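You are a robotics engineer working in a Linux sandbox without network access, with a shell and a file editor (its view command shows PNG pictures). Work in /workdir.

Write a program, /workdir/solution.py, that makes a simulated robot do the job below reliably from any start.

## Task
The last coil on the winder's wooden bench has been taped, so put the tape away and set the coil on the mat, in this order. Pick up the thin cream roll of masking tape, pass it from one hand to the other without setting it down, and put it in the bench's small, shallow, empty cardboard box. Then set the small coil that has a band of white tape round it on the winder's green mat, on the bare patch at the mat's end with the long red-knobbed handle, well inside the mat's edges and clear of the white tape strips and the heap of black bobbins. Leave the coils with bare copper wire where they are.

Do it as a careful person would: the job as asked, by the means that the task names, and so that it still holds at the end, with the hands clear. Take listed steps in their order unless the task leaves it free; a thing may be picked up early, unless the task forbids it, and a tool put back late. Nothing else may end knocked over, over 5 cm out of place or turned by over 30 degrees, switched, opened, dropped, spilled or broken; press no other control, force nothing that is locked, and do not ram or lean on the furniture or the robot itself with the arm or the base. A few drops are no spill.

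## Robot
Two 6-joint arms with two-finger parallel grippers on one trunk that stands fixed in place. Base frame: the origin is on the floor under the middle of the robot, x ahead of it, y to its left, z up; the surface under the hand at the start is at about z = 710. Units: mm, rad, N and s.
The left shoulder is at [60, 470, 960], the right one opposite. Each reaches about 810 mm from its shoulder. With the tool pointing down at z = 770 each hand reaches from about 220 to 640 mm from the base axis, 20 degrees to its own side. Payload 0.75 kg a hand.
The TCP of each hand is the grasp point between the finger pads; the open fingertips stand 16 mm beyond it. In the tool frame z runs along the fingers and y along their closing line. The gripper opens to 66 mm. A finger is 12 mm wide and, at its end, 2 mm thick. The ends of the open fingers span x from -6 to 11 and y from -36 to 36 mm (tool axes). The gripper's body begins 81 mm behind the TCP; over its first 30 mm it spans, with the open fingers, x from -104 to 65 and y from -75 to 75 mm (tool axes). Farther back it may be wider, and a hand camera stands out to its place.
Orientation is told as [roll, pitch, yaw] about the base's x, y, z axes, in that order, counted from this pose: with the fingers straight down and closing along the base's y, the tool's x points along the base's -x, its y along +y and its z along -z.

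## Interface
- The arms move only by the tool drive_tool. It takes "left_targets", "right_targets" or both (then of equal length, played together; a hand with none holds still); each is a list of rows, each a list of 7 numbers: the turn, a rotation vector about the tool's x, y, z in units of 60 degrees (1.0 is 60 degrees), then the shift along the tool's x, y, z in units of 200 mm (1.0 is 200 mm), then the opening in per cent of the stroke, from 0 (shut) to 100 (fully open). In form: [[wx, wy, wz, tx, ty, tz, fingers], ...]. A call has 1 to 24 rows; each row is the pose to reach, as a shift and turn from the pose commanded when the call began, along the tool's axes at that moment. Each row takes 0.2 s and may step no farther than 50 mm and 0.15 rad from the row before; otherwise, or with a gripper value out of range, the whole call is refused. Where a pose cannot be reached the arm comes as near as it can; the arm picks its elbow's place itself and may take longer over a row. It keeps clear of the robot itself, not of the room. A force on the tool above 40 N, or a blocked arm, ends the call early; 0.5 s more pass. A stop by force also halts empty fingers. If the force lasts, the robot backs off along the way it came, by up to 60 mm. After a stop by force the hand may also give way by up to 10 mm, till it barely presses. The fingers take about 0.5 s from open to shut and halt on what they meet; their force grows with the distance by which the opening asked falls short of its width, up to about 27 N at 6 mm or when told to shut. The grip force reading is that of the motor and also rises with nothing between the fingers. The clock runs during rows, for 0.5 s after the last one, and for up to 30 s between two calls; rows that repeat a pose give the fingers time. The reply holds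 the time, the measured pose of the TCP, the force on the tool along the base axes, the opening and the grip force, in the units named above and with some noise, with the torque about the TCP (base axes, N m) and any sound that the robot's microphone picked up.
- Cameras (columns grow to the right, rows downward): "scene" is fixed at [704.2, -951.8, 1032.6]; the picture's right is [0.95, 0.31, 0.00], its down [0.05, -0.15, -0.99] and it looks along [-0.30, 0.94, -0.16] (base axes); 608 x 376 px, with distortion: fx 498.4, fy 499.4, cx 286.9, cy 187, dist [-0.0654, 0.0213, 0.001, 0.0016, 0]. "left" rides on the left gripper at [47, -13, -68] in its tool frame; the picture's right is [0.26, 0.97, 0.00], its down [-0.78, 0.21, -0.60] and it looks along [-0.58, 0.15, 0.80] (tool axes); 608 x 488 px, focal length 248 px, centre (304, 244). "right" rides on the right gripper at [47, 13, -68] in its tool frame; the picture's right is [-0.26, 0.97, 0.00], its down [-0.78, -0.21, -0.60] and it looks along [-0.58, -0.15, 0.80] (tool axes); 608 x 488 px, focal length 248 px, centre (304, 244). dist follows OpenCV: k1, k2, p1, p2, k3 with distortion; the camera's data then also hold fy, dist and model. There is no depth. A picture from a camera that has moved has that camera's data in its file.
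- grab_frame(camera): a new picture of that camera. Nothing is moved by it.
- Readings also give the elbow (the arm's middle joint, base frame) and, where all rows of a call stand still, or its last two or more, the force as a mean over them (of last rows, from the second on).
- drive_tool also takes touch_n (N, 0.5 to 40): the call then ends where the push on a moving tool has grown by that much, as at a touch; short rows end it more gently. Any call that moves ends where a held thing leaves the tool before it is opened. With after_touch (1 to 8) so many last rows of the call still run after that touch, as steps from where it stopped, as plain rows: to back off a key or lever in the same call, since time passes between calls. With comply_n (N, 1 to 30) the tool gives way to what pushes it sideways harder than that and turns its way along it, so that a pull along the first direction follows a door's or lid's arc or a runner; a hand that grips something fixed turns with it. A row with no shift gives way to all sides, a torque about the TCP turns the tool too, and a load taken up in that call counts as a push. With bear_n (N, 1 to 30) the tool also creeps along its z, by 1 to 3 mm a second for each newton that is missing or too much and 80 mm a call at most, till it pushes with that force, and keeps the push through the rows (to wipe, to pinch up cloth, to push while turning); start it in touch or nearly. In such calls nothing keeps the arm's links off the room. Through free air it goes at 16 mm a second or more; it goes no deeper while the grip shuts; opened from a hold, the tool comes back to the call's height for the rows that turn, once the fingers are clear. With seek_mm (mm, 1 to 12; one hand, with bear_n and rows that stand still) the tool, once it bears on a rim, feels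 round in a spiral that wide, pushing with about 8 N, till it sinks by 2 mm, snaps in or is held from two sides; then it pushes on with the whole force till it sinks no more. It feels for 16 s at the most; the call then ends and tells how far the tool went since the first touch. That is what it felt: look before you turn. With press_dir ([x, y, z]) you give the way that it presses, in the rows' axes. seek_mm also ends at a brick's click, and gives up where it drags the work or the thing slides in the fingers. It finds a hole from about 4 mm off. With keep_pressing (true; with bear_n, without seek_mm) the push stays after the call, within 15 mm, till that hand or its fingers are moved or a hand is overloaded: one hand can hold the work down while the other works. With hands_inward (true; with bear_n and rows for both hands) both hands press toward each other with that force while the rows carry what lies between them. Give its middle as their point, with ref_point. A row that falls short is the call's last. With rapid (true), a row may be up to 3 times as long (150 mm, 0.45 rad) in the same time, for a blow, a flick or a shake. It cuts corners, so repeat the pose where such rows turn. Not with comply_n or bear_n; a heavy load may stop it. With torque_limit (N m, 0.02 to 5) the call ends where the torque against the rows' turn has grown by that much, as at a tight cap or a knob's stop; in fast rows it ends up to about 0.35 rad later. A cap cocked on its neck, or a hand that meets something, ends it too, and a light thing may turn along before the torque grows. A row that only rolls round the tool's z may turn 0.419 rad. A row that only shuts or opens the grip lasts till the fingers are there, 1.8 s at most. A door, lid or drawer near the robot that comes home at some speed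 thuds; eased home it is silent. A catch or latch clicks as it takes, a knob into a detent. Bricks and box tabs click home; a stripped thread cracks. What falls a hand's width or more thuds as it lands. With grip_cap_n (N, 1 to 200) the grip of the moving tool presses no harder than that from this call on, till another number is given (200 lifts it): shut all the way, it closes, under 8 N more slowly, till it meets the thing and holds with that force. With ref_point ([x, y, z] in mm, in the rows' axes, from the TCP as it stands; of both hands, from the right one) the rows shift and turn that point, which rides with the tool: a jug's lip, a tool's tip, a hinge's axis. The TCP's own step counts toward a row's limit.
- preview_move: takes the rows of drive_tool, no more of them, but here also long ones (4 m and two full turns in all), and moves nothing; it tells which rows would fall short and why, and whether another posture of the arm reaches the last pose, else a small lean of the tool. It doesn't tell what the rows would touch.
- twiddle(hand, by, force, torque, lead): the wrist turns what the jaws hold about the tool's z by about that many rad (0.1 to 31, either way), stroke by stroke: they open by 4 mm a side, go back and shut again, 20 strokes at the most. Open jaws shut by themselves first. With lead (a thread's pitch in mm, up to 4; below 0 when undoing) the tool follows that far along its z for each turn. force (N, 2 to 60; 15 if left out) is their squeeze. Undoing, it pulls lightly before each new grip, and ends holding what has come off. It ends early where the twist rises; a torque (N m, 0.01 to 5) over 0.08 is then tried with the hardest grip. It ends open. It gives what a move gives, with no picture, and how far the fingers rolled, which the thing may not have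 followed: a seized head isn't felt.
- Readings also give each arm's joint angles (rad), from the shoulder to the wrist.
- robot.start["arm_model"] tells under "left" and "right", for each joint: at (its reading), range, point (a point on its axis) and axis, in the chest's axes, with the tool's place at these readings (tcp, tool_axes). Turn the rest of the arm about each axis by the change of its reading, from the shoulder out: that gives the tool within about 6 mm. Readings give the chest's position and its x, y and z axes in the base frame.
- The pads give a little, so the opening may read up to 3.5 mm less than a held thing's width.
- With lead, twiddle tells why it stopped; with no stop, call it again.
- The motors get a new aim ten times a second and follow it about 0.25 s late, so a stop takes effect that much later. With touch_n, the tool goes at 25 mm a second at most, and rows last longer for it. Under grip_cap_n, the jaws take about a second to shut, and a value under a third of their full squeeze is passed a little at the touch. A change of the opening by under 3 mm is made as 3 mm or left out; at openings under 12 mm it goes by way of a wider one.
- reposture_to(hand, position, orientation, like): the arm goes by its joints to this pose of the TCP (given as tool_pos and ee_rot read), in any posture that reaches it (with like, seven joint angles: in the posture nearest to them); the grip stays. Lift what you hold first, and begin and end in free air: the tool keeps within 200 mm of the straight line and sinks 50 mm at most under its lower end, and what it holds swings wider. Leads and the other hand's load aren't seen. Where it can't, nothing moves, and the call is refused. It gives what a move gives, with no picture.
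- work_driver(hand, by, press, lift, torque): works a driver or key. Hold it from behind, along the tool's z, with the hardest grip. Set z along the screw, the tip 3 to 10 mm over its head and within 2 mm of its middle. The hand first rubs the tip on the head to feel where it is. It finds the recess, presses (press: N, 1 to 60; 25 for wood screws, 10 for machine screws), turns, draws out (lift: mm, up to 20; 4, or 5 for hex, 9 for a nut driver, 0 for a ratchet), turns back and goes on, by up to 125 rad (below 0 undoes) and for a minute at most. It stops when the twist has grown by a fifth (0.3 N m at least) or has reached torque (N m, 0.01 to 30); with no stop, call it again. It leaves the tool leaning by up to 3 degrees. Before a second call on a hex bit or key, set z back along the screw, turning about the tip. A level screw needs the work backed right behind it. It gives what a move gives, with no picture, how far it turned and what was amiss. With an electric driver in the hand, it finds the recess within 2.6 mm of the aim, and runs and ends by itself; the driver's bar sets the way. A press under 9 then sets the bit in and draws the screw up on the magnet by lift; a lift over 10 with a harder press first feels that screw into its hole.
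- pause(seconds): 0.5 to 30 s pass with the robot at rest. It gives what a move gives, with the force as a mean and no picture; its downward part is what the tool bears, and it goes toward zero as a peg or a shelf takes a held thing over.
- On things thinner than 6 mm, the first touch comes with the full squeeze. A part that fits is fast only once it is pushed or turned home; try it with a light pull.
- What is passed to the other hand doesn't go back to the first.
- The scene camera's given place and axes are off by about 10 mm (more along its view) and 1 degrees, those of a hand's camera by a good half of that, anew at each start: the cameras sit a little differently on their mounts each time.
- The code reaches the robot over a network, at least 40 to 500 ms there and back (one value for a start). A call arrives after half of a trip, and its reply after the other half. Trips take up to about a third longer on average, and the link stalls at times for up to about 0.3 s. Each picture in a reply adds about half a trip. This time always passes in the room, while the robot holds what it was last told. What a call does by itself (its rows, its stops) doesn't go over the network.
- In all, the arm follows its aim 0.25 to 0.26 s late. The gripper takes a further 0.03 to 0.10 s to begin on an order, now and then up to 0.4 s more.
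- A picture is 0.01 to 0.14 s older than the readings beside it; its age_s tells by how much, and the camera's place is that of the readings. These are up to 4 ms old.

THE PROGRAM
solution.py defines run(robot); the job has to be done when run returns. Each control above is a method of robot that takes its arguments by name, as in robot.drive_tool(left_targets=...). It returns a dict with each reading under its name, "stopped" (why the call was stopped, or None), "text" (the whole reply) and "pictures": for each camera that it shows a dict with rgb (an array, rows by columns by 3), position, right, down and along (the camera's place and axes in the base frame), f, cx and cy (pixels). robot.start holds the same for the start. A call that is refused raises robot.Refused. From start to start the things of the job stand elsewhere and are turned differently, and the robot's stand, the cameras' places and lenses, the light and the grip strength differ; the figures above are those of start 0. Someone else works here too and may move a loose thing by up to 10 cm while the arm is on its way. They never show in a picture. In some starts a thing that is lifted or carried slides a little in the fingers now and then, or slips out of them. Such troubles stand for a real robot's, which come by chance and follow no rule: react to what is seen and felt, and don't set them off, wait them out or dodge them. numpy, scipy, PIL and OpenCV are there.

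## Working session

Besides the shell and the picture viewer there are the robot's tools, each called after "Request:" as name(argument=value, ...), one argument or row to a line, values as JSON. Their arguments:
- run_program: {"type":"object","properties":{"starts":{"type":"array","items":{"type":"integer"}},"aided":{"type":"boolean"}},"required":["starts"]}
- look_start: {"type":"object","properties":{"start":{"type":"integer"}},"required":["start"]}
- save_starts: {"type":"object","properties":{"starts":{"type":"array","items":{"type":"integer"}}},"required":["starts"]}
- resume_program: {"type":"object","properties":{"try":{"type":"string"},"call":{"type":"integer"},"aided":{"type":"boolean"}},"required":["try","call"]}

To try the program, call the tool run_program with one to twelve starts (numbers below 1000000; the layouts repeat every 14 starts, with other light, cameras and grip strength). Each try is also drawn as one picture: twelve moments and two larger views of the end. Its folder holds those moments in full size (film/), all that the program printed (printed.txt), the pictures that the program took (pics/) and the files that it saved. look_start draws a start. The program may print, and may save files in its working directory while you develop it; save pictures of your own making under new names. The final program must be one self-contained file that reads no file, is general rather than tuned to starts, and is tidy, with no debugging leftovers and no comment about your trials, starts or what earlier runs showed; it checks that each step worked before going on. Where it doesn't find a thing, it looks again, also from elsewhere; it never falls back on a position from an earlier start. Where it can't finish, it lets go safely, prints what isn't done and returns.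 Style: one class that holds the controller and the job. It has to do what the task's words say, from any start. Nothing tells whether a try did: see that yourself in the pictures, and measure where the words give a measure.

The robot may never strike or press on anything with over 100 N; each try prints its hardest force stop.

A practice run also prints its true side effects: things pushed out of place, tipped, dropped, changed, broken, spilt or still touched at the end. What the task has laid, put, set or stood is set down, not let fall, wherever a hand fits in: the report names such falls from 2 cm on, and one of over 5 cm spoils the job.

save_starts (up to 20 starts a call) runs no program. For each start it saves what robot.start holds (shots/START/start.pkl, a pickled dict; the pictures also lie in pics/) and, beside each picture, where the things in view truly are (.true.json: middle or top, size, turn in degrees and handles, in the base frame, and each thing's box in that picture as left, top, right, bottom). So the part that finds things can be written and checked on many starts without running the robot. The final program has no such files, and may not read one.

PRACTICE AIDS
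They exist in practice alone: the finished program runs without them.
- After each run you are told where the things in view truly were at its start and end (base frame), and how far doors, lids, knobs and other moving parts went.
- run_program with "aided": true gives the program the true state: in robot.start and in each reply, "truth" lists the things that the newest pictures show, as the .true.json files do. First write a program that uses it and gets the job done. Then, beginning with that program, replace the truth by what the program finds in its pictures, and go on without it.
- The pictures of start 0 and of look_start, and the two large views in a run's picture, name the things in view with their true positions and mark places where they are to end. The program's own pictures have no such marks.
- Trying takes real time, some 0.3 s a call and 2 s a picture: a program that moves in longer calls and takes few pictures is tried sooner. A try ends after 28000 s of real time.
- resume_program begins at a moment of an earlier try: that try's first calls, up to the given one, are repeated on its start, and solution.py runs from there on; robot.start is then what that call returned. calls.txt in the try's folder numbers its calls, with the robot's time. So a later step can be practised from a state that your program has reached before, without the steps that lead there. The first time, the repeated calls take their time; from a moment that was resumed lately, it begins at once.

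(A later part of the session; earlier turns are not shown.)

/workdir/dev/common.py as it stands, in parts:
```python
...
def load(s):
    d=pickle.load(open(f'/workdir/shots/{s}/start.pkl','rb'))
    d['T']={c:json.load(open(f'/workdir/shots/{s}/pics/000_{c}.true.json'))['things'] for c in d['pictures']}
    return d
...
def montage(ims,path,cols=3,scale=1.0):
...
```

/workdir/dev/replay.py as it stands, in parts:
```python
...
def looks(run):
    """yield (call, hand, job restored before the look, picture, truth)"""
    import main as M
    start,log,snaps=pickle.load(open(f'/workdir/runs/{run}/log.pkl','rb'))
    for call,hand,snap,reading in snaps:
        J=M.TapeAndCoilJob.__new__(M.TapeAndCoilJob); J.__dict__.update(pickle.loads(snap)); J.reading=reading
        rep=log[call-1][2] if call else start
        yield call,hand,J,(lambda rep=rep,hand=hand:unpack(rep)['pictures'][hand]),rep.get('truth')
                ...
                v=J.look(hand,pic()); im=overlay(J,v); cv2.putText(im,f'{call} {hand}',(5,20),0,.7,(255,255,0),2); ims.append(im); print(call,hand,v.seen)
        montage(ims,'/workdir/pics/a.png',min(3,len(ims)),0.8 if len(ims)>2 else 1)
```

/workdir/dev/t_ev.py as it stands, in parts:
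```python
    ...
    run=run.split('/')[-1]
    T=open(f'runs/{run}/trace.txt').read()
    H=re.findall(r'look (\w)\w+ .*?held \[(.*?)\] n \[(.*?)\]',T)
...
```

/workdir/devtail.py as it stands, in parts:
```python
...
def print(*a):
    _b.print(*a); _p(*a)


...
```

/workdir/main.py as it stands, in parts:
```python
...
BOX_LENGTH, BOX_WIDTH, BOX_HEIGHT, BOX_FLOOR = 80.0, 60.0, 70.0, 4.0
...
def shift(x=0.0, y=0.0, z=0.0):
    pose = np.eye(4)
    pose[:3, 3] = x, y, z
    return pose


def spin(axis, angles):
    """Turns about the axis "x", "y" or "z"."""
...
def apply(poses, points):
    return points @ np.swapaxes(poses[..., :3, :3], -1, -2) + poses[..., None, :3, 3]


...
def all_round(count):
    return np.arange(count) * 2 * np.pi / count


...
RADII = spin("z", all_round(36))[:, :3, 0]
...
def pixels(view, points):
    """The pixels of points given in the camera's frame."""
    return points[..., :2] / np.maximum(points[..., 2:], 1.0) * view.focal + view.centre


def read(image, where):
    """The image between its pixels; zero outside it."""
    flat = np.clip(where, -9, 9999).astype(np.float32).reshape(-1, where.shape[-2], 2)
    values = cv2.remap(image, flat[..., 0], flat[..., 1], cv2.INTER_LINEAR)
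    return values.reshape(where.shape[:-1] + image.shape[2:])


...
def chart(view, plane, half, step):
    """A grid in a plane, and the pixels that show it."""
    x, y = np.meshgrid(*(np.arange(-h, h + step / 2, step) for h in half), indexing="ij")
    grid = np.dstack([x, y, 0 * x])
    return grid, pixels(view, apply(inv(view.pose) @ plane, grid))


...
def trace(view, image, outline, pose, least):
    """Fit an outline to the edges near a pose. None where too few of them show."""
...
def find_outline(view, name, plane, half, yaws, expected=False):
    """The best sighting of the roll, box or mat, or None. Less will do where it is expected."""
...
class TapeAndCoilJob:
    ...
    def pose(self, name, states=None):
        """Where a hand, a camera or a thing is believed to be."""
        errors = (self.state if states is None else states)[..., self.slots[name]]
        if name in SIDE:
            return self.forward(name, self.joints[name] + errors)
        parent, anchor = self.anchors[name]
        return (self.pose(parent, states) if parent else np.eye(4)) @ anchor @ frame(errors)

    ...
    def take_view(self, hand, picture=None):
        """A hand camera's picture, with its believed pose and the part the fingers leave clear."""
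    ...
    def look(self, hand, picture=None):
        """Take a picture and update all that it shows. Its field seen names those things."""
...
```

Request:
run_program(
  starts=[0,21,1,4,8,12],
  aided=true,
)

```text
start 0: the program ran to its end; ended at 444 s after 148 calls; force stops 0; side effects: none; picture: runs/018_start0/film.png
truly, at the start (base frame, mm): started masking tape roll middle [550.0, -203.0, 714.0], turned -63.0 degrees; empty packing box middle [328.0, 27.0, 745.0], turned -28.0 degrees; taped coil middle [428.0, -291.0, 719.0], turned -122.0 degrees; green mat top [655.0, -305.0, 800.0], turned -90.0 degrees; tape strip middle [610.0, 17.0, 800.0], turned -87.0 degrees; tape strip middle [609.0, -27.0, 800.0], turned -86.0 degrees; tape strip middle [609.0, -41.0, 800.0], turned -86.0 degrees; wound coil middle [698.0, -326.0, 937.0], turned -90.0 degrees; wound coil middle [698.0, 74.0, 937.0], turned -90.0 degrees; wound coil middle [698.0, -26.0, 937.0], turned -90.0 degrees; loosely wound reject coil middle [259.0, -420.0, 719.0], turned -90.0 degrees; tape strip end middle [678.0, 23.0, 805.0], turned to 71.7 degrees (shut 0.0, open 110.0); wound coil middle [698.0, 174.0, 937.0], turned -90.0 degrees; wound coil middle [698.0, -126.0, 937.0], turned -90.0 degrees; tape strip end middle [681.0, -62.0, 800.0], turned to -0.0 degrees (shut 0.0, open 110.0); wound coil middle [698.0, -226.0, 937.0], turned -90.0 degrees
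truly, at the end (base frame, mm): started masking tape roll middle [318.0, 31.0, 718.0], turned 14.0 degrees; empty packing box middle [331.0, 25.0, 745.0], turned -29.0 degrees; taped coil middle [656.0, -317.0, 809.0], turned -29.0 degrees; green mat top [655.0, -305.0, 800.0], turned -90.0 degrees; loosely wound reject coil middle [259.0, -420.0, 719.0], turned -90.0 degrees; tape strip middle [607.0, -225.0, 800.0], turned -85.0 degrees; brown scrap box middle [603.0, 356.0, 780.0], turned -86.0 degrees; tape strip middle [608.0, -203.0, 800.0], turned -85.0 degrees; wound coil middle [698.0, -326.0, 937.0], turned -90.0 degrees; tape strip length middle [620.0, -224.0, 800.0], turned to -0.1 degrees (shut 0.0, open 110.0); tape strip length middle [620.0, -202.0, 800.0], turned to -0.1 degrees (shut 0.0, open 110.0); tape strip length middle [632.0, -223.0, 800.0], turned to 0.1 degrees (shut 0.0, open 110.0); wound coil middle [698.0, -226.0, 937.0], turned -90.0 degrees; tape strip length middle [632.0, -201.0, 800.0], turned to 0.1 degrees (shut 0.0, open 110.0); tape strip length middle [643.0, -222.0, 800.0], turned to 0.0 degrees (shut 0.0, open 110.0); tape strip length middle [644.0, -200.0, 800.0], turned to -0.0 degrees (shut 0.0, open 110.0)
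truly, parts that move: tape strip end turns from 0 (shut) to 110 (open) degrees: 71.7 at the start, 71.7 to 71.7 on the way, 71.7 at the end; tape strip end turns from 0 (shut) to 110 (open) degrees: -0 at the start, -0 to -0 on the way, -0 at the end; turret clamp lever turns from 0 (shut) to 55 (open) degrees: -0 at the start, -0 to -0 on the way, -0 at the end; emergency stop knob slides from 0 (shut) to 7 (open) mm: 0 at the start, 0 to 0 on the way, 0 at the end; red stop button slides from 0 (shut) to 4 (open) mm: -0 at the start, -0 to -0 on the way, -0 at the end; green start button slides from 0 (shut) to 4 (open) mm: -0 at the start, -0 to -0 on the way, -0 at the end; tape strip length turns from 0 (shut) to 110 (open) degrees: -0.1 at the start, -0.1 to -0.1 on the way, -0.1 at the end; tape strip length turns from 0 (shut) to 110 (open) degrees: -0.1 at the start, -0.1 to -0.1 on the way, -0.1 at the end
Trouble: the roll is not in the left hand
Trouble: laid
Done: the tape is in the box and the taped coil is on the mat.

start 21: the program ran to its end; ended at 298 s after 104 calls; force stops 0; side effects: none; picture: runs/018_start21/film.png
truly, at the start (base frame, mm): started masking tape roll middle [503.0, -91.0, 714.0], turned -75.0 degrees; empty packing box middle [295.0, -11.0, 745.0], turned 156.0 degrees; taped coil middle [477.0, -187.0, 719.0], turned 167.0 degrees; green mat top [605.0, -205.0, 800.0], turned -90.0 degrees; loosely wound reject coil middle [372.0, -320.0, 719.0], turned -90.0 degrees; wound coil middle [648.0, -226.0, 937.0], turned -90.0 degrees; tape strip middle [557.0, 30.0, 800.0], turned -86.0 degrees; tape strip middle [559.0, 44.0, 800.0], turned -86.0 degrees; tape strip middle [559.0, 59.0,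 800.0], turned -86.0 degrees; tape strip middle [557.0, 15.0, 800.0], turned -86.0 degrees; tape strip middle [560.0, 0.0, 800.0], turned -86.0 degrees; tape strip middle [559.0, -13.0, 800.0], turned -87.0 degrees; tape strip length middle [569.0, 31.0, 800.0], turned to -0.1 degrees (shut 0.0, open 110.0); wound coil middle [648.0, 74.0, 937.0], turned -90.0 degrees; tape strip length middle [570.0, 16.0, 800.0], turned to -0.1 degrees (shut 0.0, open 110.0); tape strip middle [560.0, -29.0, 800.0], turned -87.0 degrees
truly, at the end (base frame, mm): started masking tape roll middle [503.0, -91.0, 714.0], turned -75.0 degrees; empty packing box middle [295.0, -11.0, 745.0], turned 156.0 degrees; taped coil middle [596.0, -225.0, 809.0], turned 141.0 degrees; green mat top [605.0, -205.0, 800.0], turned -90.0 degrees; loosely wound reject coil middle [372.0, -320.0, 719.0], turned -90.0 degrees; wound coil middle [648.0, 274.0, 937.0], turned -90.0 degrees; wound coil middle [648.0, -226.0, 937.0], turned -90.0 degrees; tape strip middle [559.0, 191.0, 800.0], turned -86.0 degrees; tape strip middle [559.0, 176.0, 800.0], turned -86.0 degrees; tape strip length middle [572.0, 192.0, 800.0], turned to -0.1 degrees (shut 0.0, open 110.0); tape strip middle [557.0, 162.0, 800.0], turned -87.0 degrees; turret clamp lever middle [672.0, 370.0, 914.0], turned to -0.0 degrees (shut 0.0, open 55.0); brown scrap box middle [553.0, 456.0, 780.0], turned -86.0 degrees; tape strip length middle [571.0, 177.0, 800.0], turned to -0.1 degrees (shut 0.0, open 110.0); tape strip length middle [584.0, 192.0, 800.0], turned to 0.1 degrees (shut 0.0, open 110.0); wound coil middle [648.0, 174.0, 937.0], turned -90.0 degrees
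truly, parts that move: tape strip length turns from 0 (shut) to 110 (open) degrees: -0.1 at the start, -0.1 to -0.1 on the way, -0.1 at the end; tape strip length turns from 0 (shut) to 110 (open) degrees: -0.1 at the start, -0.1 to -0.1 on the way, -0.1 at the end; turret clamp lever turns from 0 (shut) to 55 (open) degrees: -0 at the start, -0 to -0 on the way, -0 at the end; emergency stop knob slides from 0 (shut) to 7 (open) mm: 0 at the start, 0 to 0 on the way, 0 at the end; tape strip length turns from 0 (shut) to 110 (open) degrees: -0.1 at the start, -0.1 to -0.1 on the way, -0.1 at the end; tape strip length turns from 0 (shut) to 110 (open) degrees: -0.1 at the start, -0.1 to -0.1 on the way, -0.1 at the end; tape strip length turns from 0 (shut) to 110 (open) degrees: -0.1 at the start, -0.1 to -0.1 on the way, -0.1 at the end; tape strip length turns from 0 (shut) to 110 (open) degrees: -0.1 at the start, -0.1 to -0.1 on the way, -0.1 at the end
Trouble: laid
Trouble: the coil is not in the right hand
Trouble: the coil is not in the right hand
Trouble: there is no free way to take the coil to the mat
Trouble: there is no free way to take the coil to the mat
Trouble: there is no free way to take the coil to the mat
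Not done: the coil is not on the mat (there is no free way to take the coil to the mat).

start 1: the program ran to its end; ended at 346 s after 147 calls; force stops 0; side effects: none; picture: runs/018_start1/film.png
truly, at the start (base frame, mm): started masking tape roll middle [558.0, -154.0, 714.0], turned 64.0 degrees; empty packing box middle [372.0, 112.0, 745.0], turned 98.0 degrees; taped coil middle [512.0, -253.0, 719.0], turned -85.0 degrees; green mat top [655.0, -255.0, 800.0], turned -90.0 degrees; tape strip middle [609.0, 9.0, 800.0], turned -86.0 degrees; tape strip middle [609.0, -6.0, 800.0], turned -86.0 degrees; tape strip middle [607.0, -20.0, 800.0], turned -86.0 degrees; tape strip middle [607.0, -35.0, 800.0], turned -86.0 degrees; tape strip middle [608.0, 98.0, 800.0], turned -87.0 degrees; tape strip length middle [619.0, 39.0, 800.0], turned to -0.1 degrees (shut 0.0, open 110.0); tape strip middle [607.0, 112.0, 800.0], turned -87.0 degrees; tape strip length middle [621.0, 10.0, 800.0], turned to -0.1 degrees (shut 0.0, open 110.0); tape strip middle [610.0, -49.0, 800.0], turned -86.0 degrees; tape strip length middle [619.0, -19.0, 800.0], turned to -0.1 degrees (shut 0.0, open 110.0); tape strip middle [609.0, -63.0, 800.0], turned -87.0 degrees; tape strip middle [610.0, -78.0, 800.0], turned -87.0 degrees
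truly, at the end (base frame, mm): started masking tape roll middle [323.0, 21.0, 753.0], turned 175.0 degrees; empty packing box middle [373.0, 112.0, 745.0], turned 98.0 degrees; taped coil middle [512.0, -253.0, 719.0], turned -85.0 degrees; green mat top [655.0, -255.0, 800.0], turned -90.0 degrees; loosely wound reject coil middle [477.0, -370.0, 719.0], turned -90.0 degrees; tape strip middle [609.0, 199.0, 800.0], turned -86.0 degrees; brown scrap box middle [603.0, 406.0, 780.0], turned -86.0 degrees; wound coil middle [698.0, -276.0, 937.0], turned -90.0 degrees; tape strip length middle [631.0, 215.0, 800.0], turned to 0.1 degrees (shut 0.0, open 110.0); turret clamp lever middle [722.0, 320.0, 914.0], turned to -0.0 degrees (shut 0.0, open 55.0); tape strip middle [609.0, 141.0, 800.0], turned -86.0 degrees; tape strip middle [609.0, 126.0, 800.0], turned -86.0 degrees; tape strip length middle [632.0, 158.0, 800.0], turned to 0.1 degrees (shut 0.0, open 110.0); tape strip length middle [622.0, 142.0, 800.0], turned to -0.1 degrees (shut 0.0, open 110.0); wound coil middle [698.0, -176.0, 937.0], turned -90.0 degrees; tape strip middle [607.0, 112.0, 800.0], turned -87.0 degrees
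truly, parts that move: tape strip length turns from 0 (shut) to 110 (open) degrees: -0.1 at the start, -0.1 to -0.1 on the way, -0.1 at the end; tape strip length turns from 0 (shut) to 110 (open) degrees: -0.1 at the start, -0.1 to -0.1 on the way, -0.1 at the end; tape strip length turns from 0 (shut) to 110 (open) degrees: -0.1 at the start, -0.1 to -0.1 on the way, -0.1 at the end; turret clamp lever turns from 0 (shut) to 55 (open) degrees: -0 at the start, -0 to -0 on the way, -0 at the end; red stop button slides from 0 (shut) to 4 (open) mm: -0 at the start, -0 to -0 on the way, -0 at the end; yellow reset button slides from 0 (shut) to 4 (open) mm: -0 at the start, -0 to -0 on the way, -0 at the end; green start button slides from 0 (shut) to 4 (open) mm: -0 at the start, -0 to -0 on the way, -0 at the end; tape strip length turns from 0 (shut) to 110 (open) degrees: 0.1 at the start, 0.1 to 0.1 on the way, 0.1 at the end
Trouble: the roll is not in the right hand
Trouble: the roll is not in the right hand
Trouble: the roll is not in the right hand
Trouble: the roll is not in the right hand
Trouble: the roll was not found
Trouble: the roll was not found
Not done: the tape is not put away and the coil is not on the mat (the roll was not found).

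start 4: the program ran to its end; ended at 366 s after 162 calls; force stops 0; side effects: none; picture: runs/018_start4/film.png
truly, at the start (base frame, mm): started masking tape roll middle [518.0, -40.0, 714.0], turned 99.0 degrees; empty packing box middle [318.0, -30.0, 745.0], turned 125.0 degrees; taped coil middle [392.0, -214.0, 719.0], turned 23.0 degrees; green mat top [605.0, -205.0, 800.0], turned -90.0 degrees; tape strip middle [557.0, 30.0, 800.0], turned -86.0 degrees; tape strip middle [559.0, 59.0, 800.0], turned -86.0 degrees; tape strip middle [559.0, 44.0, 800.0], turned -86.0 degrees; tape strip middle [559.0, 73.0, 800.0], turned -86.0 degrees; tape strip middle [557.0, 88.0, 800.0], turned -87.0 degrees; tape strip middle [557.0, 15.0, 800.0], turned -86.0 degrees; tape strip middle [558.0, 103.0, 800.0], turned -87.0 degrees; tape strip middle [560.0, 0.0, 800.0], turned -86.0 degrees; tape strip middle [560.0, 117.0, 800.0], turned -87.0 degrees; tape strip middle [556.0, 132.0, 800.0], turned -87.0 degrees; tape strip middle [559.0, -13.0, 800.0], turned -87.0 degrees; tape strip length middle [569.0, 31.0, 800.0], turned to -0.1 degrees (shut 0.0, open 110.0)
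truly, at the end (base frame, mm): started masking tape roll middle [337.0, -75.0, 751.0], turned 166.0 degrees; empty packing box middle [318.0, -30.0, 745.0], turned 125.0 degrees; taped coil middle [392.0, -214.0, 719.0], turned 23.0 degrees; green mat top [605.0, -205.0, 800.0], turned -90.0 degrees; tape strip middle [557.0, 263.0, 800.0], turned -86.0 degrees; wound coil middle [648.0, -226.0, 937.0], turned -90.0 degrees; loosely wound reject coil middle [267.0, -320.0, 719.0], turned -90.0 degrees; wound coil middle [648.0, 274.0, 937.0], turned -90.0 degrees; tape strip middle [559.0, 176.0, 800.0], turned -86.0 degrees; brown scrap box middle [553.0, 456.0, 780.0], turned -86.0 degrees; tape strip middle [557.0, 162.0, 800.0], turned -87.0 degrees; tape strip middle [557.0, -125.0, 800.0], turned -85.0 degrees; turret clamp lever middle [672.0, 370.0, 914.0], turned to -0.0 degrees (shut 0.0, open 55.0); wound coil middle [648.0, 174.0, 937.0], turned -90.0 degrees; tape strip length middle [569.0, 163.0, 800.0], turned to -0.1 degrees (shut 0.0, open 110.0); tape strip middle [558.0, 147.0, 800.0], turned -87.0 degrees
truly, parts that move: tape strip length turns from 0 (shut) to 110 (open) degrees: -0.1 at the start, -0.1 to -0.1 on the way, -0.1 at the end; tape strip length turns from 0 (shut) to 110 (open) degrees: -0.1 at the start, -0.1 to -0.1 on the way, -0.1 at the end; turret clamp lever turns from 0 (shut) to 55 (open) degrees: -0 at the start, -0 to -0 on the way, -0 at the end; tape strip length turns from 0 (shut) to 110 (open) degrees: -0.1 at the start, -0.1 to -0.1 on the way, -0.1 at the end; tape strip length turns from 0 (shut) to 110 (open) degrees: 0.1 at the start, 0.1 to 0.1 on the way, 0.1 at the end; tape strip length turns from 0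 (shut) to 110 (open) degrees: -0.1 at the start, -0.1 to -0.1 on the way, -0.1 at the end; tape strip length turns from 0 (shut) to 110 (open) degrees: -0.1 at the start, -0.1 to -0.1 on the way, -0.1 at the end; tape strip length turns from 0 (shut) to 110 (open) degrees: 0.1 at the start, 0.1 to 0.1 on the way, 0.1 at the end
Trouble: the roll is not in the right hand
Trouble: the roll is not in the left hand
Trouble: the roll was not found
Trouble: the roll was not found
Trouble: the roll was not found
Trouble: the roll was not found
Not done: the tape is not put away and the coil is not on the mat (the roll was not found).

start 8: the program ran to its end; ended at 396 s after 159 calls; force stops 0; side effects: none; picture: runs/018_start8/film.png
truly, at the start (base frame, mm): started masking tape roll middle [382.0, -224.0, 714.0], turned -155.0 degrees; empty packing box middle [371.0, 90.0, 745.0], turned 161.0 degrees; taped coil middle [478.0, -316.0, 719.0], turned -5.0 degrees; green mat top [605.0, -305.0, 800.0], turned -90.0 degrees; loosely wound reject coil middle [328.0, -420.0, 719.0], turned -90.0 degrees; wound coil middle [648.0, -326.0, 937.0], turned -90.0 degrees; wound coil middle [648.0, -226.0, 937.0], turned -90.0 degrees; wound coil middle [648.0, 74.0, 937.0], turned -90.0 degrees; wound coil middle [648.0, -26.0, 937.0], turned -90.0 degrees; tape strip middle [557.0, -70.0, 800.0], turned -86.0 degrees; tape strip middle [557.0, -85.0, 800.0], turned -86.0 degrees; tape strip middle [560.0, -100.0, 800.0], turned -86.0 degrees; wound coil middle [648.0, 174.0, 937.0], turned -90.0 degrees; wound coil middle [648.0, -126.0, 937.0], turned -90.0 degrees; tape strip length middle [572.0, -128.0, 800.0], turned to -0.1 degrees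 (shut 0.0, open 110.0); tape strip length middle [584.0, -112.0, 800.0], turned to 0.1 degrees (shut 0.0, open 110.0)
truly, at the end (base frame, mm): started masking tape roll middle [339.0, 99.0, 718.0], turned 39.0 degrees; empty packing box middle [371.0, 90.0, 745.0], turned 161.0 degrees; taped coil middle [478.0, -316.0, 719.0], turned -5.0 degrees; green mat top [605.0, -305.0, 800.0], turned -90.0 degrees; wound coil middle [648.0, -326.0, 937.0], turned -90.0 degrees; tape strip middle [557.0, -225.0, 800.0], turned -85.0 degrees; wound coil middle [648.0, -226.0, 937.0], turned -90.0 degrees; brown scrap box middle [553.0, 356.0, 780.0], turned -86.0 degrees; tape strip length middle [570.0, -224.0, 800.0], turned to -0.1 degrees (shut 0.0, open 110.0); tape strip middle [558.0, -203.0, 800.0], turned -85.0 degrees; tape strip length middle [582.0, -223.0, 800.0], turned to 0.1 degrees (shut 0.0, open 110.0); tape strip length middle [570.0, -202.0, 800.0], turned to -0.1 degrees (shut 0.0, open 110.0); loosely wound reject coil middle [328.0, -420.0, 719.0], turned -90.0 degrees; tape strip length middle [582.0, -201.0, 800.0], turned to 0.1 degrees (shut 0.0, open 110.0); tape strip length middle [593.0, -222.0, 800.0], turned to 0.0 degrees (shut 0.0, open 110.0); tape strip length middle [594.0, -200.0, 800.0], turned to -0.0 degrees (shut 0.0, open 110.0)
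truly, parts that move: tape strip length turns from 0 (shut) to 110 (open) degrees: -0.1 at the start, -0.1 to -0.1 on the way, -0.1 at the end; tape strip length turns from 0 (shut) to 110 (open) degrees: 0.1 at the start, 0.1 to 0.1 on the way, 0.1 at the end; turret clamp lever turns from 0 (shut) to 55 (open) degrees: -0 at the start, -0 to -0 on the way, -0 at the end; emergency stop knob slides from 0 (shut) to 7 (open) mm: 0 at the start, 0 to 0 on the way, 0 at the end; green start button slides from 0 (shut) to 4 (open) mm: -0 at the start, -0 to -0 on the way, -0 at the end; tape strip length turns from 0 (shut) to 110 (open) degrees: -0.1 at the start, -0.1 to -0.1 on the way, -0.1 at the end; tape strip length turns from 0 (shut) to 110 (open) degrees: -0.1 at the start, -0.1 to -0.1 on the way, -0.1 at the end; tape strip length turns from 0 (shut) to 110 (open) degrees: 0.1 at the start, 0.1 to 0.1 on the way, 0.1 at the end
Trouble: the roll is not in the right hand
Trouble: the roll is not in the right hand
Trouble: the roll is not in the right hand
Trouble: the roll is not in the right hand
Trouble: the roll is not in the left hand
Trouble: the left hand was stopped: stopped in row 8 (left hand): the held thing left the tool; the commanded pose is now the measured one
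Not done: the tape is not put away and the coil is not on the mat (the left hand was stopped: stopped in row 8 (left hand): the held thing left the tool; the commanded pose is now the measured one).

start 12: the program ran to its end; ended at 459 s after 168 calls; force stops 0; side effects: none; picture: runs/018_start12/film.png
truly, at the start (base frame, mm): started masking tape roll middle [406.0, -151.0, 714.0], turned 44.0 degrees; empty packing box middle [310.0, 126.0, 745.0], turned -151.0 degrees; taped coil middle [360.0, -252.0, 719.0], turned 73.0 degrees; green mat top [605.0, -255.0, 800.0], turned -90.0 degrees; tape strip middle [556.0, 82.0, 800.0], turned -87.0 degrees; tape strip middle [558.0, 54.0, 800.0], turned -87.0 degrees; tape strip middle [558.0, 98.0, 800.0], turned -87.0 degrees; tape strip middle [557.0, 39.0, 800.0], turned -87.0 degrees; tape strip middle [560.0, 68.0, 800.0], turned -87.0 degrees; tape strip middle [557.0, 112.0, 800.0], turned -87.0 degrees; tape strip middle [559.0, 23.0, 800.0], turned -86.0 degrees; tape strip middle [559.0, 126.0, 800.0], turned -86.0 degrees; tape strip middle [559.0, 9.0, 800.0], turned -86.0 degrees; tape strip length middle [568.0, 82.0, 800.0], turned to -0.1 degrees (shut 0.0, open 110.0); tape strip middle [559.0, 141.0, 800.0], turned -86.0 degrees; tape strip length middle [570.0, 54.0, 800.0], turned to -0.1 degrees (shut 0.0, open 110.0)
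truly, at the end (base frame, mm): started masking tape roll middle [259.0, 87.0, 756.0], turned -48.0 degrees; empty packing box middle [310.0, 126.0, 745.0], turned -150.0 degrees; taped coil middle [360.0, -252.0, 719.0], turned 73.0 degrees; green mat top [605.0, -255.0, 800.0], turned -90.0 degrees; wound coil middle [648.0, -276.0, 937.0], turned -90.0 degrees; wound coil middle [648.0, 224.0, 937.0], turned -90.0 degrees; brown scrap box middle [553.0, 406.0, 780.0], turned -86.0 degrees; loosely wound reject coil middle [260.0, -370.0, 719.0], turned -90.0 degrees; tape strip middle [557.0, -175.0, 800.0], turned -85.0 degrees; tape strip length middle [595.0, 201.0, 800.0], turned to -0.0 degrees (shut 0.0, open 110.0); tape strip length middle [605.0, 217.0, 800.0], turned to -0.0 degrees (shut 0.0, open 110.0); tape strip middle [559.0, 141.0, 800.0], turned -86.0 degrees; wound coil middle [648.0, -176.0, 937.0], turned -90.0 degrees; tape strip length middle [617.0, 218.0, 800.0], turned to 0.0 degrees (shut 0.0, open 110.0); tape strip length middle [572.0, 142.0, 800.0], turned to -0.1 degrees (shut 0.0, open 110.0); tape strip middle [559.0, 126.0, 800.0], turned -86.0 degrees
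truly, parts that move: tape strip length turns from 0 (shut) to 110 (open) degrees: -0.1 at the start, -0.1 to -0.1 on the way, -0.1 at the end; tape strip length turns from 0 (shut) to 110 (open) degrees: -0.1 at the start, -0.1 to -0.1 on the way, -0.1 at the end; tape strip length turns from 0 (shut) to 110 (open) degrees: -0.1 at the start, -0.1 to -0.1 on the way, -0.1 at the end; turret clamp lever turns from 0 (shut) to 55 (open) degrees: -0 at the start, -0 to -0 on the way, -0 at the end; tape strip length turns from 0 (shut) to 110 (open) degrees: -0.1 at the start, -0.1 to -0.1 on the way, -0.1 at the end; tape strip length turns from 0 (shut) to 110 (open) degrees: -0.1 at the start, -0.1 to -0.1 on the way, -0.1 at the end; tape strip length turns from 0 (shut) to 110 (open) degrees: -0.1 at the start, -0.1 to -0.1 on the way, -0.1 at the end; tape strip length turns from 0 (shut) to 110 (open) degrees: 0.1 at the start, 0.1 to 0.1 on the way, 0.1 at the end
Trouble: the roll is not in the right hand
Trouble: the roll is not in the right hand
Trouble: the roll is not in the right hand
Trouble: the roll is not in the right hand
Trouble: the roll is not in the left hand
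Trouble: the roll was not found
Not done: the tape is not put away and the coil is not on the mat (the roll was not found).
```

```bash
cd /workdir && for s in 0 21 1 4 8 12; do echo == $s; grep -E "DROP|TRUE" runs/018_start$s/trace.txt | sed "s/'name': '[a-z ]*', //; s/'size': [^]]*], //" | paste - - | cut -c1-170; done; sed -n '/no free way/,$p' runs/018_start21/trace.txt | head -8 | cut -c1-200; grep -B6 -m1 "no free way" runs/018_start21/trace.txt | cut -c1-200; tail -22 runs/018_start8/trace.txt | head -16| cut -c1-200
```

```text
== 0
DROP at [296.5  24.4 824.8]	TRUE {'centre': [330.0, 19.0, 718.0], 'yaw': 176.0, 'tilt': 180, 'foot_top_z': [714.0, 722.0]}
TRUE {'centre': [404.0, -301.0, 723.0], 'yaw': 148.0, 'tilt': 90, 'foot_top_z': [710.0, 736.0]}	
== 21
TRUE {'centre': [402.0, -238.0, 723.0], 'yaw': 92.0, 'tilt': 90, 'foot_top_z': [710.0, 736.0]}	DROP at [ 401.6 -192.4  783.1]
TRUE {'centre': [407.0, -212.0, 719.0], 'yaw': -92.0, 'tilt': 0, 'foot_top_z': [710.0, 729.0]}	DROP at [ 585.9 -215.7  849.3]
TRUE {'centre': [596.0, -225.0, 809.0], 'yaw': 141.0, 'tilt': 0, 'foot_top_z': [800.0, 819.0]}	
== 1
DROP at [374.9 -88.  824.9] tilt 27	TRUE {'centre': [365.0, -122.0, 714.0], 'yaw': 27.0, 'tilt': 0, 'foot_top_z': [710.0, 718.0]}
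DROP at [ 333.7 -114.2  780.6] tilt 25	TRUE {'centre': [312.0, -78.0, 714.0], 'yaw': 6.0, 'tilt': 0, 'foot_top_z': [710.0, 718.0]}
DROP at [258.6 -52.2 857.7] tilt 43	TRUE {'centre': [231.0, 9.0, 714.0], 'yaw': -27.0, 'tilt': 0, 'foot_top_z': [710.0, 718.0]}
DROP at [297.5 -10.  856.6] tilt 53	TRUE {'centre': [323.0, 21.0, 753.0], 'yaw': 175.0, 'tilt': 114, 'foot_top_z': [693.0, 813.0]}
== 4
DROP at [407.5 -58.2 861.5] tilt 20	TRUE {'centre': [458.0, 0.0, 714.0], 'yaw': 83.0, 'tilt': 0, 'foot_top_z': [710.0, 718.0]}
DROP at [358.   10.9 865.9] tilt 54	TRUE {'centre': [337.0, -75.0, 751.0], 'yaw': 166.0, 'tilt': 49, 'foot_top_z': [700.0, 801.0]}
== 8
DROP at [ 307.6 -148.7  790.4] tilt 22	TRUE {'centre': [341.0, -168.0, 714.0], 'yaw': -132.0, 'tilt': 0, 'foot_top_z': [710.0, 718.0]}
DROP at [ 267.6 -120.8  779.9] tilt 19	TRUE {'centre': [303.0, -141.0, 714.0], 'yaw': -121.0, 'tilt': 0, 'foot_top_z': [710.0, 718.0]}
DROP at [224.2 -89.8 867.7] tilt 47	TRUE {'centre': [200.0, -40.0, 714.0], 'yaw': -157.0, 'tilt': 0, 'foot_top_z': [710.0, 718.0]}
DROP at [333.4 -43.2 848.1] tilt 43	TRUE {'centre': [296.0, -43.0, 714.0], 'yaw': 164.0, 'tilt': 0, 'foot_top_z': [710.0, 718.0]}
DROP at [286.1  40.3 873. ] tilt 42	TRUE None
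== 12
DROP at [333.9 -99.  791.5] tilt 40	TRUE {'centre': [311.0, -52.0, 714.0], 'yaw': 15.0, 'tilt': 0, 'foot_top_z': [710.0, 718.0]}
DROP at [224.5 -32.7 863.6] tilt 54	TRUE {'centre': [220.0, -1.0, 714.0], 'yaw': -143.0, 'tilt': 180, 'foot_top_z': [710.0, 718.0]}
DROP at [270.3 -31.7 804.5] tilt 48	TRUE {'centre': [219.0, -3.0, 714.0], 'yaw': -128.0, 'tilt': 180, 'foot_top_z': [710.0, 718.0]}
DROP at [269.5 -43.7 796.6] tilt 40	TRUE {'centre': [218.0, -21.0, 714.0], 'yaw': -108.0, 'tilt': 180, 'foot_top_z': [710.0, 718.0]}
DROP at [267.6 112.2 872.2] tilt 24	TRUE {'centre': [259.0, 87.0, 756.0], 'yaw': -48.0, 'tilt': 61, 'foot_top_z': [701.0, 811.0]}
Trouble: there is no free way to take the coil to the mat
[99 t=284] RECOVER
[99 t=284] PICK_COIL right
[99 t=284] INSPECT
[100 t=288]   move right [ 504.3 -263.7  909.9] miss [ 0.9 -0.2  0.1] F [0.0, 0.3, -1.5] w 66.0  
[101 t=288]   look right ['mat', 'roll'] roll[-0.7 -0.   1. ] box[-0.1  2.2  1.1] mat[-2.9 -0.2  1. ] z711.0  c[ 595.8 -225.2]up/0.0/7
Trouble: there is no free way to take the coil to the mat
[101 t=288] RECOVER
[93 t=264]   look right ['mat'] roll[-0.6 -0.1  1.1] box[-0.   2.2  1.2] mat[-2.8 -0.4  1. ] z711.1  c[ 370.6 -319.4]up/1.0/9
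[95 t=273]   move right [ 501.5 -209.5  925.2] miss [-1.1  0.5 -0.6] F [1.5, 2.8, -1.8] w 66.0  
[96 t=273]   look right ['box', 'mat', 'roll'] roll[-0.7 -0.1  1. ] box[-0.1  2.1  1.1] mat[-2.8 -0.3  1. ] z711.1  c[ 595.1 -224.5]up/0.0/1
[96 t=273] INSPECT
[98 t=284]   move right [ 493.2 -226.2  908.9] miss [-1.9 -1.7 -1. ] F [-7.9, -5.9, -5.6] w 66.0  
[99 t=284]   look right ['mat', 'roll'] roll[-0.7 -0.1  1. ] box[-0.1  2.1  1.1] mat[-2.8 -0.3  1. ] z711.1  c[ 595.8 -225.3]up/0.0/7
Trouble: there is no free way to take the coil to the mat
[139 t=348] PICK_ROLL left
[141 t=356]   move left [289.4 -22.8 795.5] miss [-1.6 -0.4 -0.8] F [4.3, -10.4, -1.2] w 65.9  
[142 t=356]   look left ['box', 'roll'] z710.5  c[278.9  33.1]No/0.5/0
[143 t=359]   grip left 36 -> 36.0 0.1 F [-2.9, 3.2, -2.9]
[144 t=363]   move left [290.1 -21.7 759.6] miss [-1.1  1.6 -1.9] F [-5.7, 9.0, -1.5] w 36.0  
[145 t=363]   look left ['roll'] z710.3 
[146 t=366]   move left [292.  -25.3 742.6] miss [ 0.6 -1.6  0.2] F [2.3, -6.6, -2.9] w 36.0  
[147 t=366]   look left ['roll'] z710.3 
[148 t=369]   move left [291.3 -23.2 726.6] miss [-0.2  0.6  0.2] F [-6.7, 13.3, -0.9] w 36.0 T 
[149 t=370]   grip left 18 -> 18.0 0.0 F [0.0, -2.2, -0.9]
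[150 t=372]   move left [292.1 -25.1 726.2] miss [ 0.6 -1.3  2.9] F [2.0, -0.7, -1.8] w 18.0 T 
[151 t=374]   grip left 0 -> 5.8 24.1 F [-1.2, 2.1, -0.6]
[152 t=377]   move left [291.8 -22.8 757. ] miss [-0.1  1.9  0.6] F [-2.5, 5.5, -0.8] w 5.8  
[153 t=377]   look left ['roll'] roll[-2.1 -2.1  0.8]tilt180 box[-6.5  0.9  0.3] mat[-13.2  -3.3   0.3] z710.3 held [ 3.1 36.6  7.1] n [-0.9 -0.5]
[153 t=377] LAY_ROLL left
Trouble: the left hand was stopped: stopped in row 8 (left hand): the held thing left the tool; the commanded pose is now the measured one
```

```bash
cd /workdir && cat > dev/t_lean.py <<'E'
import sys; sys.path[:0]=['dev','.']
from replay import *
import main as M
from numpy.linalg import inv,norm
ims=[];D=[]
for run in ('018_start1','018_start4','018_start12'):
    L=list(looks(run)); 
    tr=open(f'runs/{run}/trace.txt').read().split('DROP at')[-1]
    first=int(tr.split('] RECOVER')[0].split('[')[-1].split()[0]); c=eval(tr.split('TRUE ')[1].split('\n')[0])
    for call,hand,J,pic,truth in [l for l in L if l[0]>first][:12]:
        D.append((run,call,hand,pickle.dumps(J.__dict__),pic(),c))
        v=J.take_view(hand,pic()); p=M.pixels(v,M.apply(inv(v.pose),np.array([c['centre']])))[0]
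        im=cv2.getRectSubPix(np.asarray(pic()['rgb'],np.uint8),(130,130),tuple(map(float,p.clip(0,600)))); im=cv2.resize(im,(160,160)); cv2.putText(im,str(call),(2,14),0,.5,(255,255,0),1); ims.append(im)
pickle.dump(D,open('dev/lean.pkl','wb'))
montage(ims,'/workdir/pics/a.png',9,1)
E
python dev/t_lean.py
```

```text
(no output)
```

View /workdir/pics/a.png

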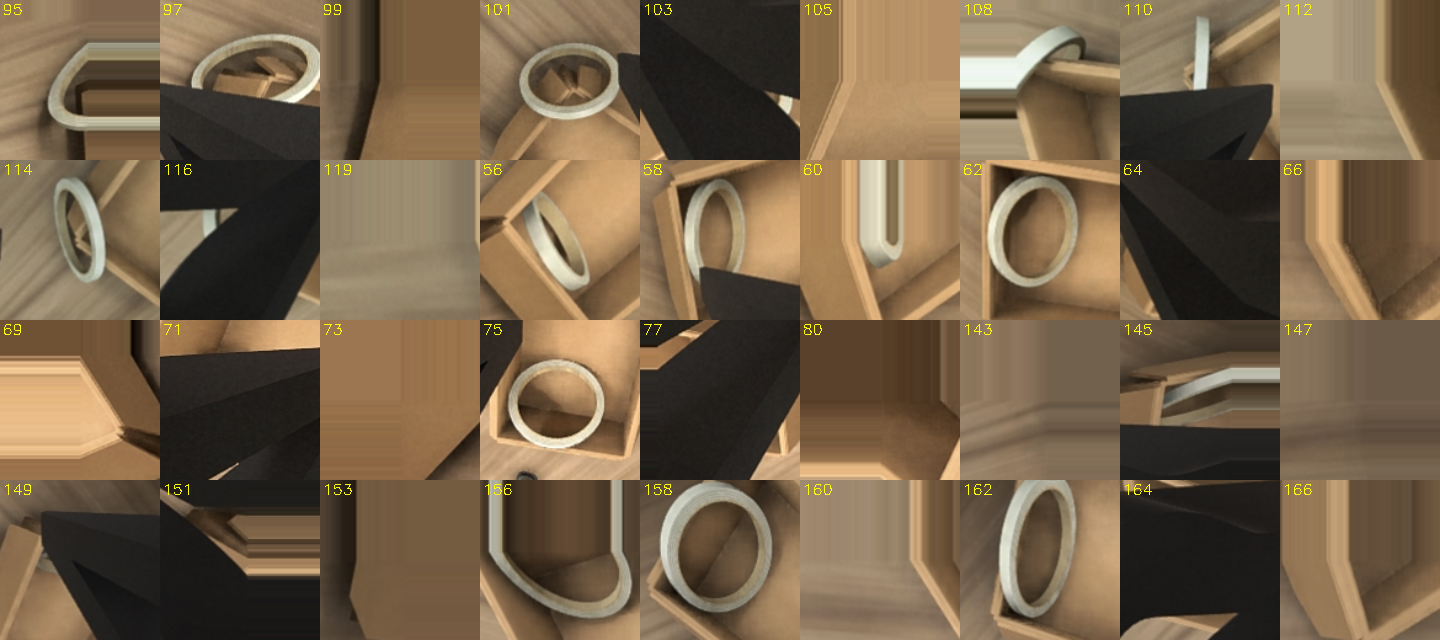

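```bash
cd /workdir && cat > dev/t_lean2.py <<'E'
import sys,time; sys.path[:0]=['dev','.']
from replay import *
import main as M
from main import *
np.set_printoptions(precision=1,suppress=True,linewidth=150)
def cands(self,view):
    step, plane = 2, self.pose("box") @ shift(z=40 - BOX_HEIGHT)
    grid, where = chart(view, plane, (200, 180), step)
    tint = (read(view.rgb, where) + 4) / (self.wood[view.hand] + 4)
    pale = (tint[..., 2] > 1.15 * tint[..., 0]) & (tint[..., 0] > 0.6) & (read(view.clear, where) > 0.99)
    fits=[]
    for contour in cv2.findContours(np.uint8(pale), cv2.RETR_EXTERNAL, cv2.CHAIN_APPROX_NONE)[0]:
        (j, i), radius = cv2.minEnclosingCircle(contour)
        if 38 < step * radius < 75:
            for heading, tilt in itertools.product(all_round(16), (0.4, 0.7, 0.95, 1.15)):
                fits.append(find_outline(view, "roll", plane @ shift(*grid[int(i), int(j)]) @ spin("z", heading) @ spin("y", tilt), (15, 15), (0.0,)))
    return fits
for run,call,hand,snap,pic,c in pickle.load(open('dev/lean.pkl','rb')):
    J=TapeAndCoilJob.__new__(TapeAndCoilJob); J.__dict__.update(pickle.loads(snap))
    v=J.look(hand,pic)
    if len(sys.argv)>1: v.light=np.log(v.rgb[...,2]+40)
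    t=time.time(); F=cands(J,v); n=len(F); F=[f for f in F if f]
    if not n: continue
    F.sort(key=lambda f:-(3*f.good.sum()-2*f.shown.sum()))
    print(run,call,n//64,len(F),'%.1fs'%(time.time()-t),c['tilt'])
    last=[]
    for f in F:
        nz=f.pose[:3,2]
        if any(nz@l>.95 for l in last) or len(last)>1: continue
        last.append(nz); low=apply(f.pose@shift(z=-8),46*RADII)[:,2].min()
        print('    good %d/%d tilt %.0f head %.0f low %.0f'%(f.good.sum(),f.shown.sum(),np.degrees(np.arccos(nz[2])),np.degrees(np.arctan2(nz[1],nz[0])),low),(f.pose@shift(z=-4))[:3,3]-c['centre'])
E
python dev/t_lean2.py; echo BLUE; python dev/t_lean2.py b
```

```text
018_start1 97 2 6 0.5s 114
    good 38/42 tilt 65 head -125 low 711 [-6.6  5.1  0.9]
    good 27/40 tilt 43 head 4 low 719 [-7.9  4.7 -0.1]
018_start1 101 2 3 0.5s 114
    good 50/64 tilt 60 head -125 low 714 [-3.9  4.8  3.1]
018_start1 110 1 0 0.1s 114
018_start1 114 1 1 0.1s 114
    good 48/72 tilt 60 head -127 low 719 [-5.5  7.4  8. ]
018_start1 116 1 0 0.1s 114
018_start4 56 1 0 0.1s 49
018_start4 58 1 0 0.1s 49
018_start4 62 1 4 0.3s 49
    good 52/72 tilt 49 head 120 low 713 [-0.7 -3.8 -0.3]
018_start4 75 2 6 0.5s 49
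    good 56/72 tilt 44 head 121 low 714 [ 0.7 -5.5 -1.9]
    good 47/72 tilt 17 head 47 low 735 [ 0.9 -4.5  0.9]
018_start12 156 1 2 0.3s 61
    good 31/40 tilt 59 head 31 low 714 [-2.   2.2 -0.7]
018_start12 158 1 2 0.4s 61
    good 50/72 tilt 60 head 30 low 714 [-1.7  3.6  0.2]
018_start12 162 1 1 0.2s 61
    good 54/72 tilt 60 head 30 low 714 [-2.4  4.6 -0.4]
BLUE
018_start1 97 2 7 0.5s 114
    good 41/44 tilt 66 head -126 low 710 [-7.3  5.2  0.2]
    good 29/42 tilt 45 head -1 low 711 [-10.6   9.4  -7.3]
018_start1 101 2 4 0.4s 114
    good 50/64 tilt 65 head -126 low 708 [-4.9  4.4 -1.7]
018_start1 110 1 0 0.1s 114
018_start1 114 1 1 0.1s 114
    good 50/72 tilt 60 head -127 low 719 [-5.4  7.3  7.7]
018_start1 116 1 0 0.1s 114
018_start4 56 1 0 0.1s 49
018_start4 58 1 0 0.1s 49
018_start4 62 1 3 0.4s 49
    good 60/72 tilt 49 head 120 low 714 [-0.9 -3.6 -0. ]
018_start4 75 2 8 0.5s 49
    good 62/72 tilt 45 head 121 low 714 [ 0.4 -5.1 -1.6]
    good 50/72 tilt 17 head 47 low 734 [ 0.7 -4.4  0.8]
018_start12 156 1 4 0.4s 61
    good 36/40 tilt 65 head 31 low 704 [-1.2 -0.5 -8.9]
    good 26/40 tilt 36 head 144 low 720 [ 0.   0.6 -6. ]
018_start12 158 1 3 0.4s 61
    good 55/72 tilt 60 head 31 low 714 [-1.6  3.7  0.2]
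018_start12 162 1 1 0.2s 61
    good 47/72 tilt 55 head 30 low 722 [-4.2  2.5  6.1]
```

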